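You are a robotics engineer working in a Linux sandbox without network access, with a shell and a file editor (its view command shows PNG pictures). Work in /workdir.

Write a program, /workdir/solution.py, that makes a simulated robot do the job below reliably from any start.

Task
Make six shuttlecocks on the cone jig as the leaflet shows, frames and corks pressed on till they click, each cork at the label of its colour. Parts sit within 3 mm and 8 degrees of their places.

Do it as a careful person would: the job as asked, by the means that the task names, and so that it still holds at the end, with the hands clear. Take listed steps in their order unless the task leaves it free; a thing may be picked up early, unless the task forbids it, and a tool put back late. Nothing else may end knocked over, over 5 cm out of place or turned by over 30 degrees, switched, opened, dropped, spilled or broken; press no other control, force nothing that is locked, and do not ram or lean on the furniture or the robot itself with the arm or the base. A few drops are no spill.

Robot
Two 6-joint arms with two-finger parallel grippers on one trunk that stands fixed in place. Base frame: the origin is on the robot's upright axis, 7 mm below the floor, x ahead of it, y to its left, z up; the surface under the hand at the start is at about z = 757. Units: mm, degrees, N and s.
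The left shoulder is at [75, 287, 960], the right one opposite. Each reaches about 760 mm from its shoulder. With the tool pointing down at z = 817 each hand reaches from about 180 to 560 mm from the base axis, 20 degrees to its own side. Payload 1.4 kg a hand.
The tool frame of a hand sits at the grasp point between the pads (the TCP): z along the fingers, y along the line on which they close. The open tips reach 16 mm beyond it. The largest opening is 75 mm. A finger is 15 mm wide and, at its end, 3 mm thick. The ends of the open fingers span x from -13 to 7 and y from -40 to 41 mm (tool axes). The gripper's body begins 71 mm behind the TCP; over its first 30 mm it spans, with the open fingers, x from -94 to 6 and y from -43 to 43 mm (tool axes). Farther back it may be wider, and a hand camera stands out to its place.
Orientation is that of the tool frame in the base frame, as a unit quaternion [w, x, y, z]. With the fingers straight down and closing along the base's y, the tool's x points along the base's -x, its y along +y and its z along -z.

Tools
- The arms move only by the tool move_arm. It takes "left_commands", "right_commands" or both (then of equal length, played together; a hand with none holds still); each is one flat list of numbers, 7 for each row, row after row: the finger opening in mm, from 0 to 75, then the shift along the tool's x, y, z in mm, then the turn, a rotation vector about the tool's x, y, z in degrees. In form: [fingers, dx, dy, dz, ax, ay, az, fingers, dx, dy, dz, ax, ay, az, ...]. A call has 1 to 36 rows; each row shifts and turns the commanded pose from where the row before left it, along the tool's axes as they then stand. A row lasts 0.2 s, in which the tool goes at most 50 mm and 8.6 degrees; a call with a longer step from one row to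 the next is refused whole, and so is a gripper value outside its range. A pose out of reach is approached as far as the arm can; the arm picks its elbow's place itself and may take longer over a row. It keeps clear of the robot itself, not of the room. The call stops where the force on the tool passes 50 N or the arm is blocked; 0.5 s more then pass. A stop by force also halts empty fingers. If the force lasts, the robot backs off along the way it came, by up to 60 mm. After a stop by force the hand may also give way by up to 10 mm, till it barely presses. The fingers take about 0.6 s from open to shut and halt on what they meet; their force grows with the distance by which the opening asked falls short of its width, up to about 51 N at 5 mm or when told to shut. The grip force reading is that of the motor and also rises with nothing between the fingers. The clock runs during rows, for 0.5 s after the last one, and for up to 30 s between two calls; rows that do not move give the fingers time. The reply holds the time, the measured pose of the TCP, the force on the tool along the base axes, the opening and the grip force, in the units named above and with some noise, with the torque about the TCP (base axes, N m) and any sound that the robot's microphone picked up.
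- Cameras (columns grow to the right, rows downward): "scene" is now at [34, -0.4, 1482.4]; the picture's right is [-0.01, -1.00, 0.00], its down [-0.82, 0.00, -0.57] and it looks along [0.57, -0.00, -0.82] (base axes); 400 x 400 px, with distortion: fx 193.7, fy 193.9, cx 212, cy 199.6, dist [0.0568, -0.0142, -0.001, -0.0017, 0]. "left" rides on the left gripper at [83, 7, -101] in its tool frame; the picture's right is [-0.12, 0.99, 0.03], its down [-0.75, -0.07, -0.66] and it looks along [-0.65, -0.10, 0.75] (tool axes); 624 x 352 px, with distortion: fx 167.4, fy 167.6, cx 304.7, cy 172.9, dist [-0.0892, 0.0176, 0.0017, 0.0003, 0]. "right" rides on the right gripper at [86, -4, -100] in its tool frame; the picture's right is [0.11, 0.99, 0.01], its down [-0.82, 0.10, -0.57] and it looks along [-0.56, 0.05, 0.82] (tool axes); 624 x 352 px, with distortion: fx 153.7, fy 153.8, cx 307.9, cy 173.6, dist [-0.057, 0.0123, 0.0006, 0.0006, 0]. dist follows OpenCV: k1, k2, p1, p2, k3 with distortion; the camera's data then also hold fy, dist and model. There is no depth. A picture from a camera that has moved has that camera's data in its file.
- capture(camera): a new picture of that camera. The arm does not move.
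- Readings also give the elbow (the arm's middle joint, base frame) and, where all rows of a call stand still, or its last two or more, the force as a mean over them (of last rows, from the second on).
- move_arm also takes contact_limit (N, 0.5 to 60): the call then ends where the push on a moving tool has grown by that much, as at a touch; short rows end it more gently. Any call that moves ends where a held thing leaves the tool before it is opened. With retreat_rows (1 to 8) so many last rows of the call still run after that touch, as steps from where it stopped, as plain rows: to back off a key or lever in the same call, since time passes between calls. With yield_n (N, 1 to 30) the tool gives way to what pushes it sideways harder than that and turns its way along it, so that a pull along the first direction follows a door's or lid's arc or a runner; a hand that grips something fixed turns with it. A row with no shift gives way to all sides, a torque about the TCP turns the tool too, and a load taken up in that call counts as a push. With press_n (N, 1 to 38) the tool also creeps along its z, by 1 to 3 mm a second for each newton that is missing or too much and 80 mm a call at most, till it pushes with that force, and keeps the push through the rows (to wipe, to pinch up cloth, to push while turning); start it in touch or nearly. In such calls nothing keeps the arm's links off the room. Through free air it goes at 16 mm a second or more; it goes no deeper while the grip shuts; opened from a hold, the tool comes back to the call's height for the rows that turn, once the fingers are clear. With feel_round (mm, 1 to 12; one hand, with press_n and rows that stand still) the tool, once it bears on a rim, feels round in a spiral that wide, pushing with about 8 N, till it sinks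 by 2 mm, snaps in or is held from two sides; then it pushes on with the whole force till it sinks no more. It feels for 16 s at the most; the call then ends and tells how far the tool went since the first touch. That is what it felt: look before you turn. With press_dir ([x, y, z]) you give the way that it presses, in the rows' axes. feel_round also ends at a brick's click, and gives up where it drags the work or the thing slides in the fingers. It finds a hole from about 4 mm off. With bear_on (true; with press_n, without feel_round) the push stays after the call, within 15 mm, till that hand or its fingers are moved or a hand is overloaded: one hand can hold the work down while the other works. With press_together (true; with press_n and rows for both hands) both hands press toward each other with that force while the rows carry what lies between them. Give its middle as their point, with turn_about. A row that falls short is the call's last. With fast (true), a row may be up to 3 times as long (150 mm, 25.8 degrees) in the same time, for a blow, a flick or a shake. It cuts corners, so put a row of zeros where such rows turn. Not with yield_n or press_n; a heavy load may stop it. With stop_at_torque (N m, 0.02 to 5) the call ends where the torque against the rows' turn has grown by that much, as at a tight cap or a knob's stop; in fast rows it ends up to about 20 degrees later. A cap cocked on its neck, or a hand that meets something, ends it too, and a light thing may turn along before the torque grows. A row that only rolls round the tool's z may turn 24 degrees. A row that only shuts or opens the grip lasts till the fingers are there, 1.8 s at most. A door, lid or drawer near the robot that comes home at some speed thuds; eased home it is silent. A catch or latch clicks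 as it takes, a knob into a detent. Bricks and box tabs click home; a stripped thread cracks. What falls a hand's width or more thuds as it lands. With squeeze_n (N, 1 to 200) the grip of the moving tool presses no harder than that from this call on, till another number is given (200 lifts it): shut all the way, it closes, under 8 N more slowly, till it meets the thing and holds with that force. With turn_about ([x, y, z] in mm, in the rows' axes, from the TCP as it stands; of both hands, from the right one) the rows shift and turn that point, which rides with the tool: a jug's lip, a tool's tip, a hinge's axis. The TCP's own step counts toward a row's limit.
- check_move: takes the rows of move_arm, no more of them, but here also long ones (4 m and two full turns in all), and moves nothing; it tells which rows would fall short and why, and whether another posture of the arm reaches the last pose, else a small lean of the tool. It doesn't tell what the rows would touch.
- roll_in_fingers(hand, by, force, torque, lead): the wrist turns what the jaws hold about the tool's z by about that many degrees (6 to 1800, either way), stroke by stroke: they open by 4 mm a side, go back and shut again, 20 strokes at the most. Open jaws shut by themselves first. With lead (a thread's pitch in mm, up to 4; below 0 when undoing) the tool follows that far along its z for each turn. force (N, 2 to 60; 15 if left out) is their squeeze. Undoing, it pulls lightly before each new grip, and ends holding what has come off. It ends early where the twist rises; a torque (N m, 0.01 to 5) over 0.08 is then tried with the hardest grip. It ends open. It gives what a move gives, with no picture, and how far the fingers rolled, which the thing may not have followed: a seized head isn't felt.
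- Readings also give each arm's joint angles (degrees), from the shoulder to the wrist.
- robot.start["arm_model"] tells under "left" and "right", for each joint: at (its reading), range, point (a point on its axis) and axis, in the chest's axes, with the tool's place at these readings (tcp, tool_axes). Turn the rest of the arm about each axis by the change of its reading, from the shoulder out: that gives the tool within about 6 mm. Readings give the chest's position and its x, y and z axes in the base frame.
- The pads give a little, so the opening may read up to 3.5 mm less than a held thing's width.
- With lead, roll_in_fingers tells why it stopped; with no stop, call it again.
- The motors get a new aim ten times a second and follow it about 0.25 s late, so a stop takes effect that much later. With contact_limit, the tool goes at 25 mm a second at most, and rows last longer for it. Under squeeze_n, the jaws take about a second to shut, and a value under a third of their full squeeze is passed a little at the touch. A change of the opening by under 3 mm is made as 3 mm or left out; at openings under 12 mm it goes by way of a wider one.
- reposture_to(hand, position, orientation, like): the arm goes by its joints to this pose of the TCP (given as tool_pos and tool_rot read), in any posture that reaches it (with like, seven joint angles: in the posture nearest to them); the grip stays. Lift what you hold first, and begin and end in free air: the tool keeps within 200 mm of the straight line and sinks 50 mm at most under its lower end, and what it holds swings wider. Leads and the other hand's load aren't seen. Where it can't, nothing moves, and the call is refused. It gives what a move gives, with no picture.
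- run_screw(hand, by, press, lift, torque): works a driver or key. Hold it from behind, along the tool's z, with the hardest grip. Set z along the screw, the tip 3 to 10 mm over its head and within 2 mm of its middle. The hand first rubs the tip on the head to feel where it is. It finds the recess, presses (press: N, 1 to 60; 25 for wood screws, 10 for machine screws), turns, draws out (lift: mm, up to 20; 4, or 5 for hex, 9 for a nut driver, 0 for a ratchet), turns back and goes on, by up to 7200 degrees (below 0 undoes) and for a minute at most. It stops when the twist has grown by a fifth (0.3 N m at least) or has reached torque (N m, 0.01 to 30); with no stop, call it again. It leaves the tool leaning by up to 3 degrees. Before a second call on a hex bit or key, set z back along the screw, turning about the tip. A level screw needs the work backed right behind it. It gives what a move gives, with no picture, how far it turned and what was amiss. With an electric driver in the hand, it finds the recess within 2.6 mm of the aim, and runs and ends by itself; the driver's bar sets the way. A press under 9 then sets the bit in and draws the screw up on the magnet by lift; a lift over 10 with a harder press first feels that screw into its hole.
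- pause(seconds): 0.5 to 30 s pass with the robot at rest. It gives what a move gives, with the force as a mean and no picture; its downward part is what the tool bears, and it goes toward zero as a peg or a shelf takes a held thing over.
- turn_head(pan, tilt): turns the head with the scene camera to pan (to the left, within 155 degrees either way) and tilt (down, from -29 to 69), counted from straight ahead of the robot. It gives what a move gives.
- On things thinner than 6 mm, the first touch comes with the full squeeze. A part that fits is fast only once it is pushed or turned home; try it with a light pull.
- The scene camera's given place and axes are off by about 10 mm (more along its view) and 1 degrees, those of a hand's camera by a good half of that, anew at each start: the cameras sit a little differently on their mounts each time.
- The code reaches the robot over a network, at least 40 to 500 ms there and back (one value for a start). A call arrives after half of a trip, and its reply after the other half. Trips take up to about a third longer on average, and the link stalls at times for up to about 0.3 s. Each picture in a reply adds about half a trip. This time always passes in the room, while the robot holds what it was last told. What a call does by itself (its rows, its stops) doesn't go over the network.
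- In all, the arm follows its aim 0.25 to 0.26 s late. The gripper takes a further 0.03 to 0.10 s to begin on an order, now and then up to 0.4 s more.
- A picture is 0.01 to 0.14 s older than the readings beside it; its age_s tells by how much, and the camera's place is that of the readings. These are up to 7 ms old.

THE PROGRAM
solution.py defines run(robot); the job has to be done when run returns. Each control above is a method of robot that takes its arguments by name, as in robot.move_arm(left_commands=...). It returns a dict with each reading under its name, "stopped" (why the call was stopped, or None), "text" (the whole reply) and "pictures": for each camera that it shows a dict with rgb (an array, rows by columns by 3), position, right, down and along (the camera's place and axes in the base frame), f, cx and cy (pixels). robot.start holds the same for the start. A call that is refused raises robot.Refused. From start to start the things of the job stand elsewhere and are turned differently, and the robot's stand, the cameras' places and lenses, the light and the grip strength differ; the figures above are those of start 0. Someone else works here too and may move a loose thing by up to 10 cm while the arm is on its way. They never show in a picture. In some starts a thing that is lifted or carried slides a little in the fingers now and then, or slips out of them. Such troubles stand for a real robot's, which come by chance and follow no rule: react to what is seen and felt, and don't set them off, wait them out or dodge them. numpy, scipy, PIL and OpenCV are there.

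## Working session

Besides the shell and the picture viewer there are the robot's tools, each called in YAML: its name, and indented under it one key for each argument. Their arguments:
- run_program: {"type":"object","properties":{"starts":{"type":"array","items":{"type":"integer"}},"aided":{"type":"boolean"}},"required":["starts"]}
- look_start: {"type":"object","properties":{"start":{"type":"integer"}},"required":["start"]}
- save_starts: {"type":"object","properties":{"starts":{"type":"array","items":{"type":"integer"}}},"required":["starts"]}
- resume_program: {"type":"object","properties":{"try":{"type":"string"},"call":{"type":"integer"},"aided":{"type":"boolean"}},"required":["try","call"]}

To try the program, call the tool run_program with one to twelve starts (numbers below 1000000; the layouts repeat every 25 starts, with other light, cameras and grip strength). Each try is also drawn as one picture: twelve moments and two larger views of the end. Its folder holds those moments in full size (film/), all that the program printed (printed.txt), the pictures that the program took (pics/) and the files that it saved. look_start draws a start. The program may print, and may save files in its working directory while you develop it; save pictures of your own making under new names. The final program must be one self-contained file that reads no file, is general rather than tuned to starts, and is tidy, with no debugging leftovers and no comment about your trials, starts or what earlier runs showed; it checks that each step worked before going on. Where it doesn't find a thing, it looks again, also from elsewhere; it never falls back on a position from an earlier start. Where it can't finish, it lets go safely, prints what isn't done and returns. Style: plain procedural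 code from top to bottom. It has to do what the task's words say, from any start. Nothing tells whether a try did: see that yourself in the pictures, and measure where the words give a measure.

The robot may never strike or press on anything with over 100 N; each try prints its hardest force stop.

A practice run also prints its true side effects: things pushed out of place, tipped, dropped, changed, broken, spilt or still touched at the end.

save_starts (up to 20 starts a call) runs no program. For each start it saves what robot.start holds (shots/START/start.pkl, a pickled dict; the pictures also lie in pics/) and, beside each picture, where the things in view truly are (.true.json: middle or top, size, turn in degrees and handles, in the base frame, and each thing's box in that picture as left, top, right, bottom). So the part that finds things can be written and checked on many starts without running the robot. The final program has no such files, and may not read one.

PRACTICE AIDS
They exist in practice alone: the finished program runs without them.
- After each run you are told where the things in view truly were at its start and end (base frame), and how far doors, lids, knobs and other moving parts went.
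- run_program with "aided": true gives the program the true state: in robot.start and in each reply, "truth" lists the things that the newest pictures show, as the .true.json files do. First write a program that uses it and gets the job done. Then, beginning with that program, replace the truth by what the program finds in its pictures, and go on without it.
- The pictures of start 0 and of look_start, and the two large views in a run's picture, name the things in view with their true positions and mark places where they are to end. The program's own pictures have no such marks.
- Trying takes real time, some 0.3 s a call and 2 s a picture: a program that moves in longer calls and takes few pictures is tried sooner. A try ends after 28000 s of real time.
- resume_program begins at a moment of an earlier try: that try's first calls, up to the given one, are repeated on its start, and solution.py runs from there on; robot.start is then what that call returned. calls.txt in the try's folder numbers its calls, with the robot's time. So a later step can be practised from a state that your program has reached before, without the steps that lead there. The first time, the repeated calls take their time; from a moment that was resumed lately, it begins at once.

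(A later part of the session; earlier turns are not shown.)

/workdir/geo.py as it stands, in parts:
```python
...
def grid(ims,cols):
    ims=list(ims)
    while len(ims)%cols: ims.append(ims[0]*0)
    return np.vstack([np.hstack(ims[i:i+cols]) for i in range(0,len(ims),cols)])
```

View /workdir/v/p422.png

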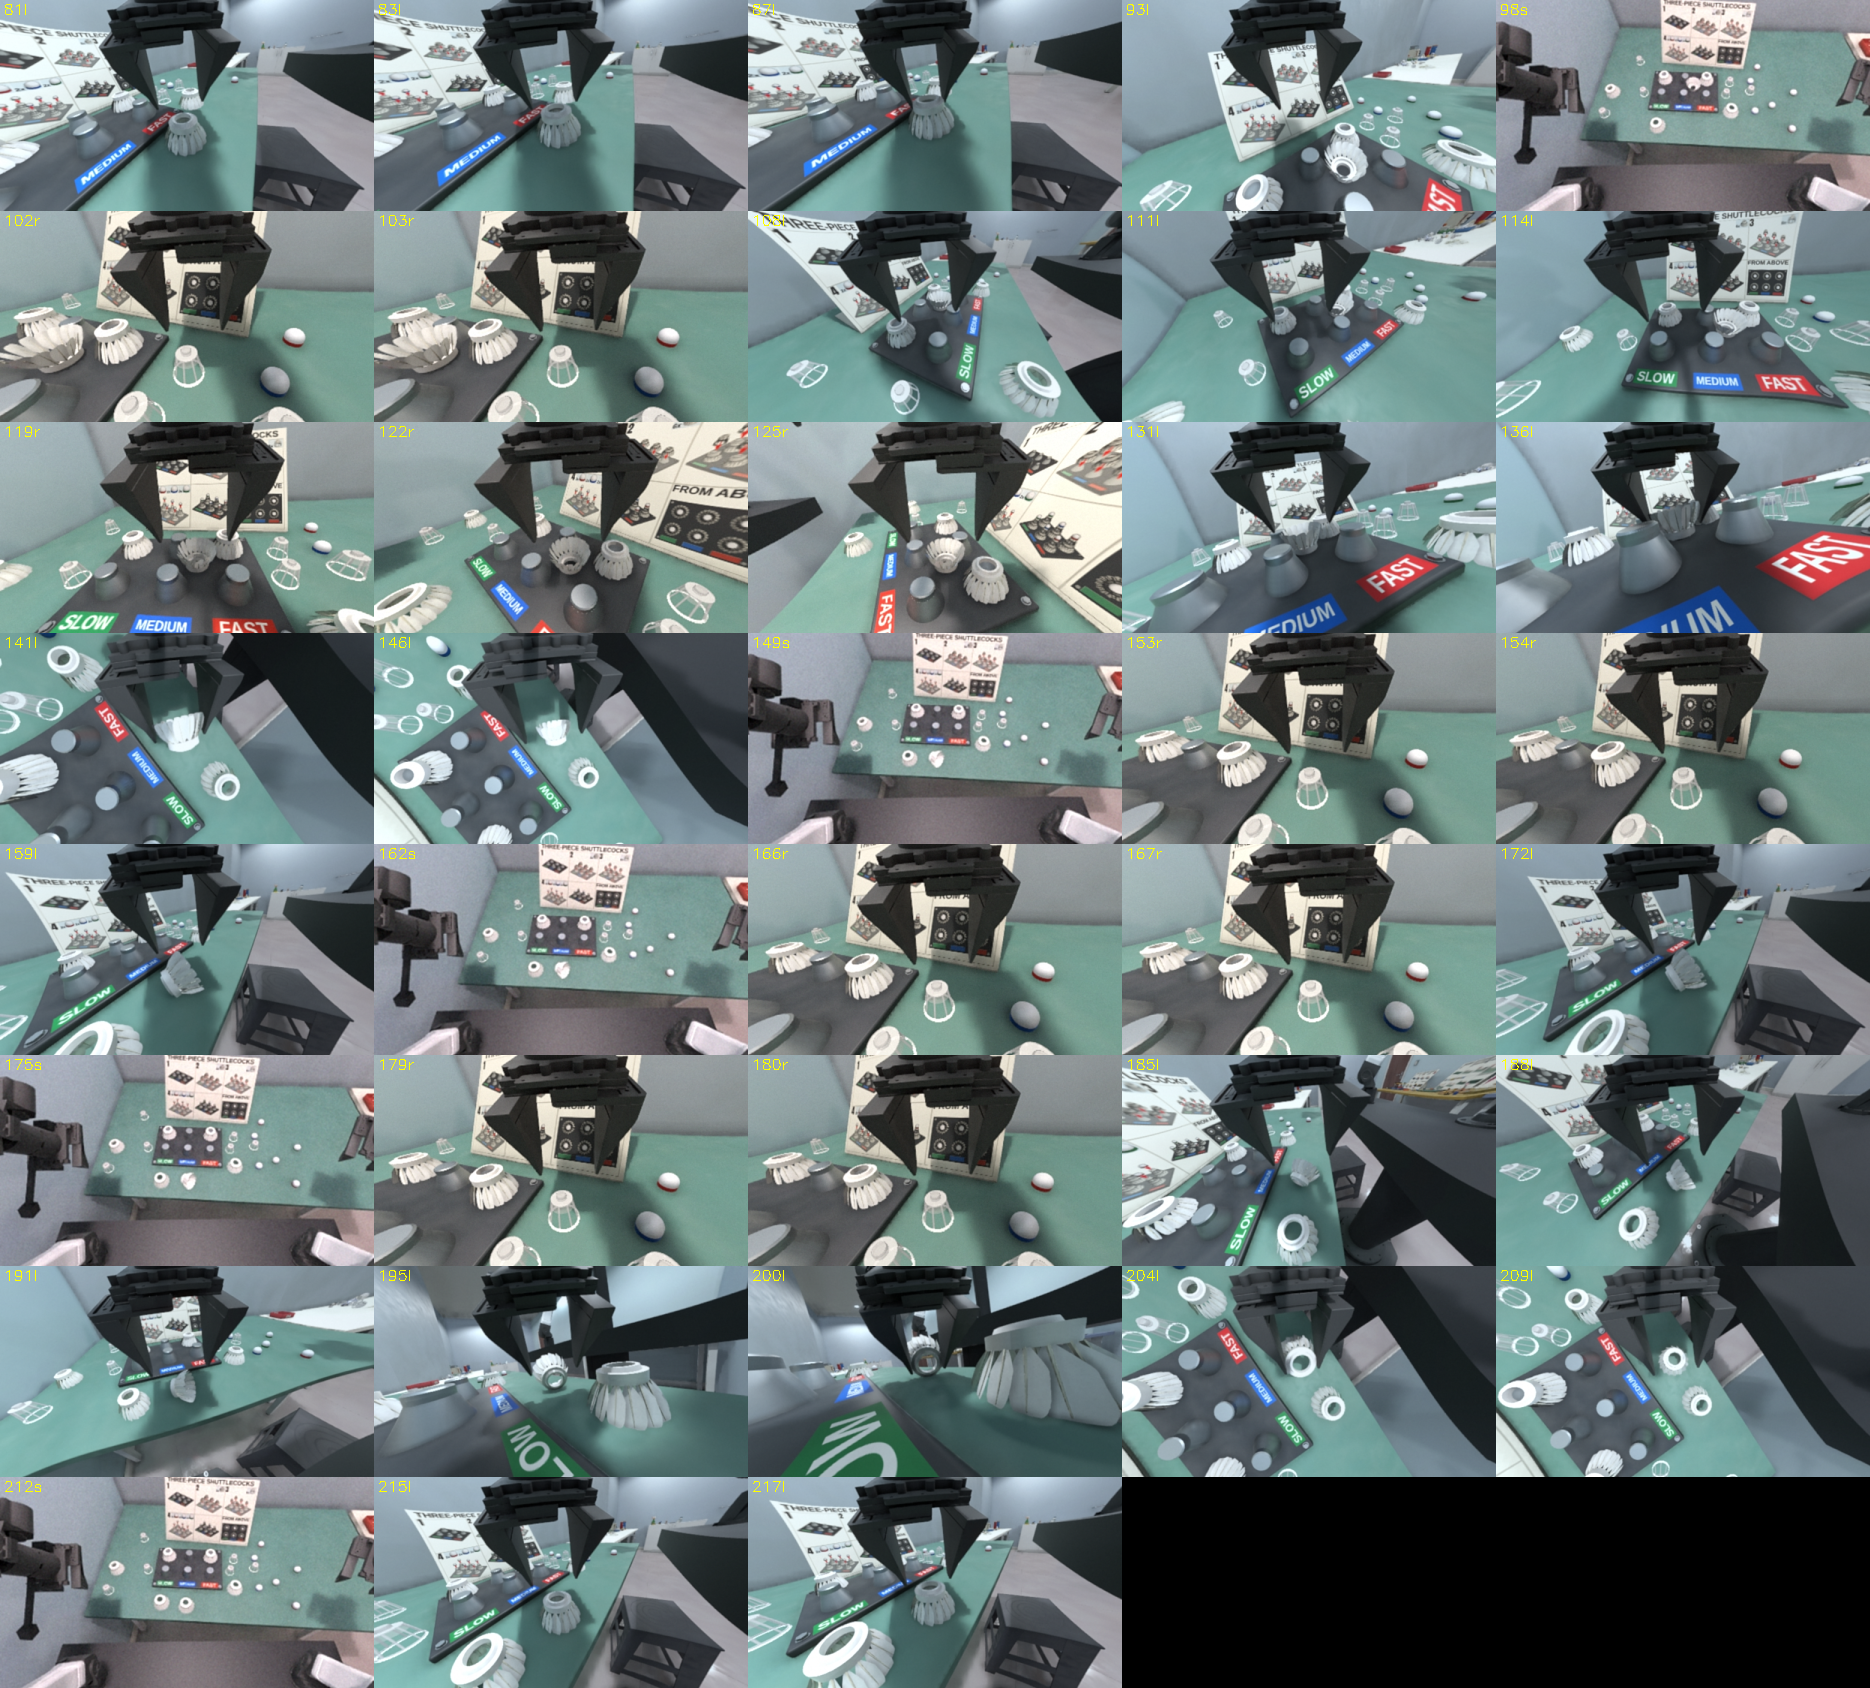

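View /workdir/v/p405.png

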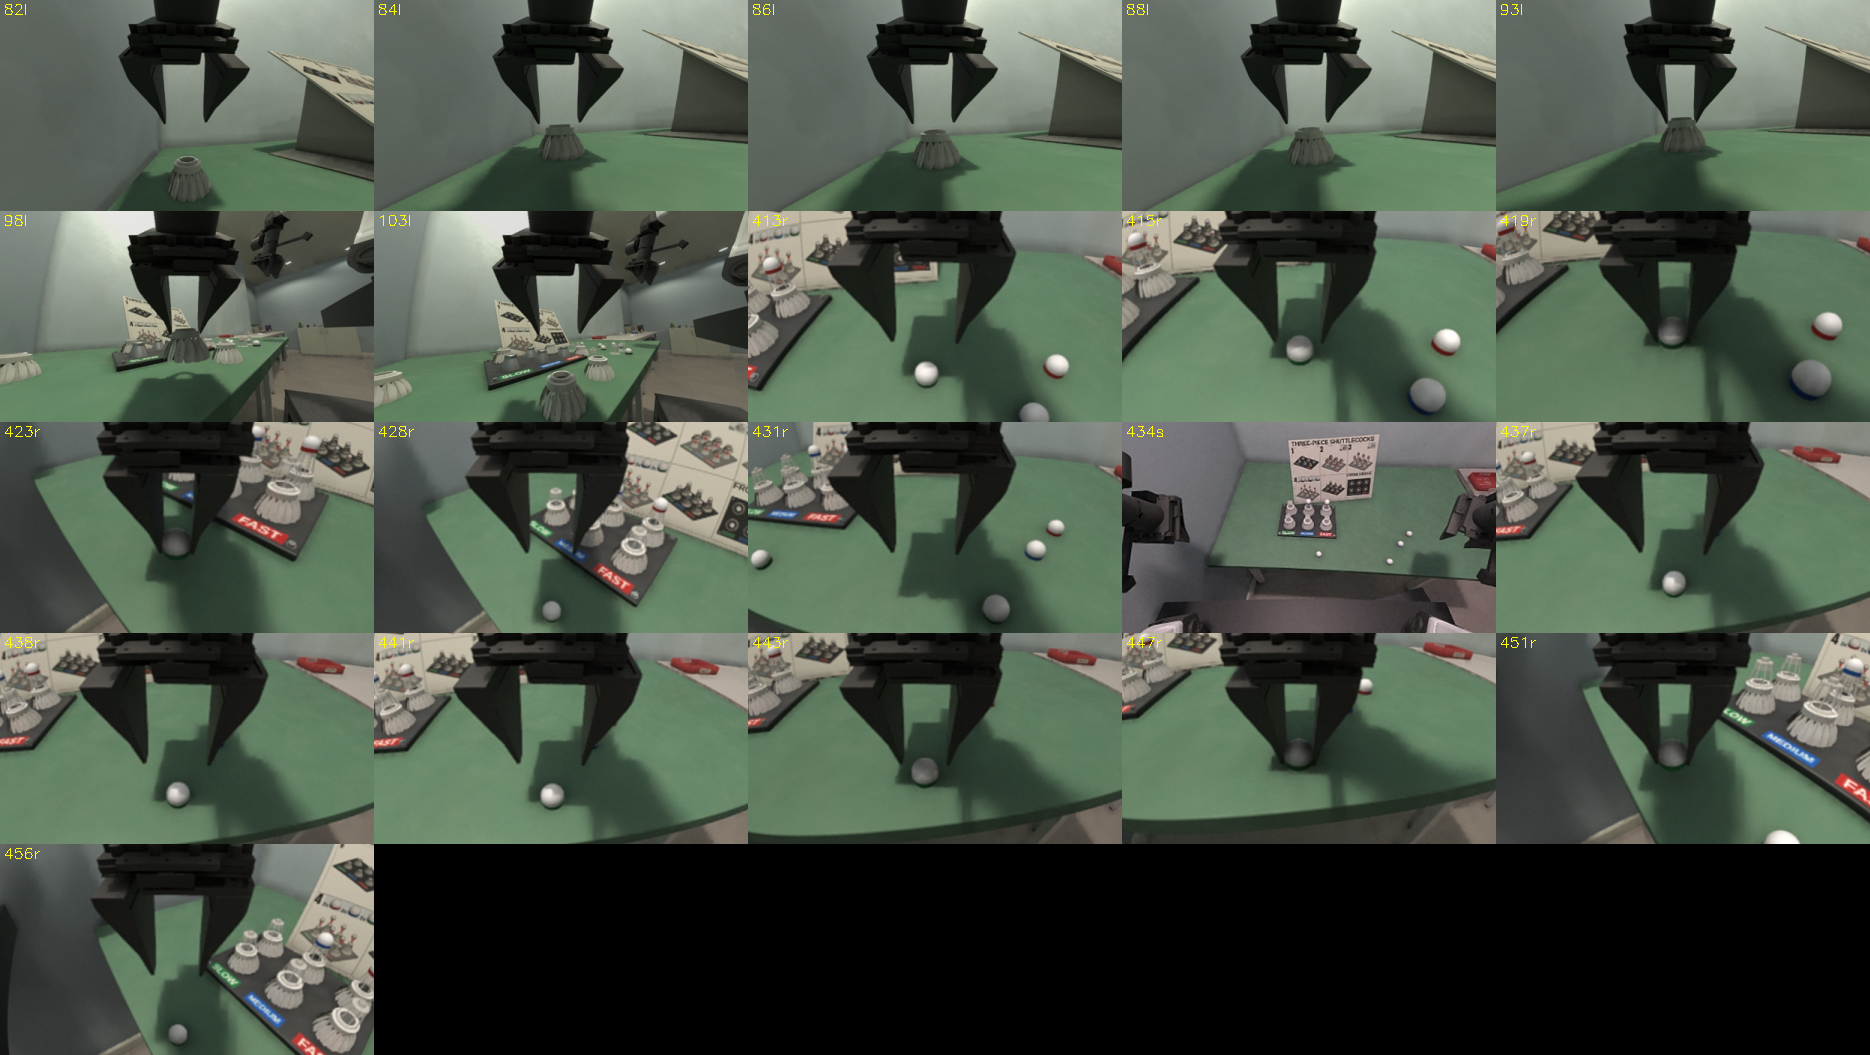

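```bash
cd /workdir && cat > extra.py <<'E'
import cv2,glob,numpy as np
from geo import grid
ims=[]
for d in sorted(glob.glob('runs/047_*')+glob.glob('runs/048_*')):
    if d.endswith(('405','422')): continue
    calls=[l.split() for l in open(d+'/calls.txt')]
    idx=[int(c[0]) for c in calls if c[-1]=='capture']
    fs=sorted([f for f in glob.glob(d+'/pics/*.png') if '/000_' not in f],key=lambda f:int(f.split('/')[-1].split('_')[0]))
    for k,(i,f) in enumerate(zip(idx,fs)):
        if 'scene' in f and i>26:
            for j in (k-2,k-1,k):
                im=cv2.imread(fs[j]); im=im[::-1,::-1] if 'scene' not in fs[j] else cv2.resize(im[130:270,80:330],(624,352),interpolation=cv2.INTER_CUBIC)
                im=cv2.resize(im,None,fx=.52,fy=.52,interpolation=cv2.INTER_AREA); cv2.putText(im,d[-3:]+' %d'%idx[j],(3,14),0,.5,(0,255,255),1); ims.append(im)
cv2.imwrite('v/extra.png',grid(ims,6))
E
python3 extra.py; cmp solution.py old/final047.py && echo same
```

```text
same
```

View /workdir/v/extra.png

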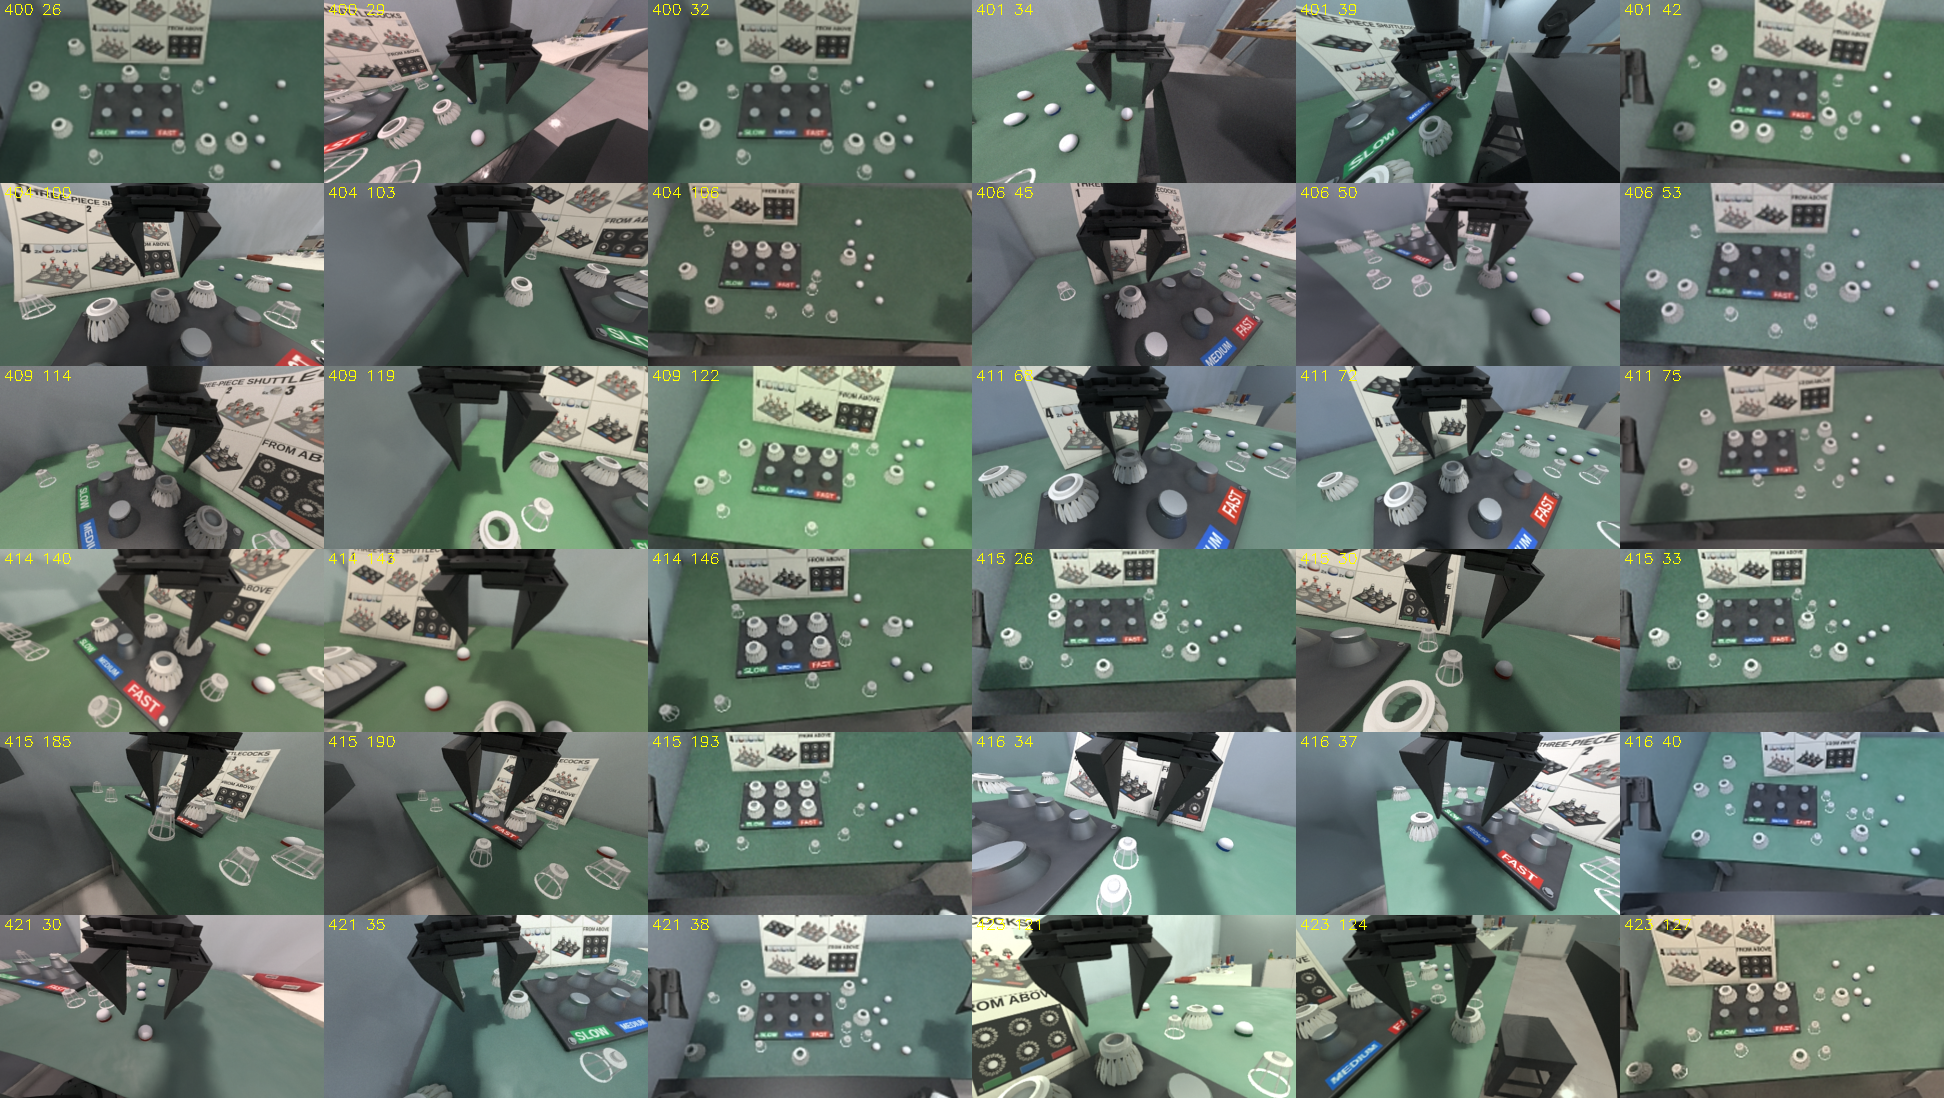

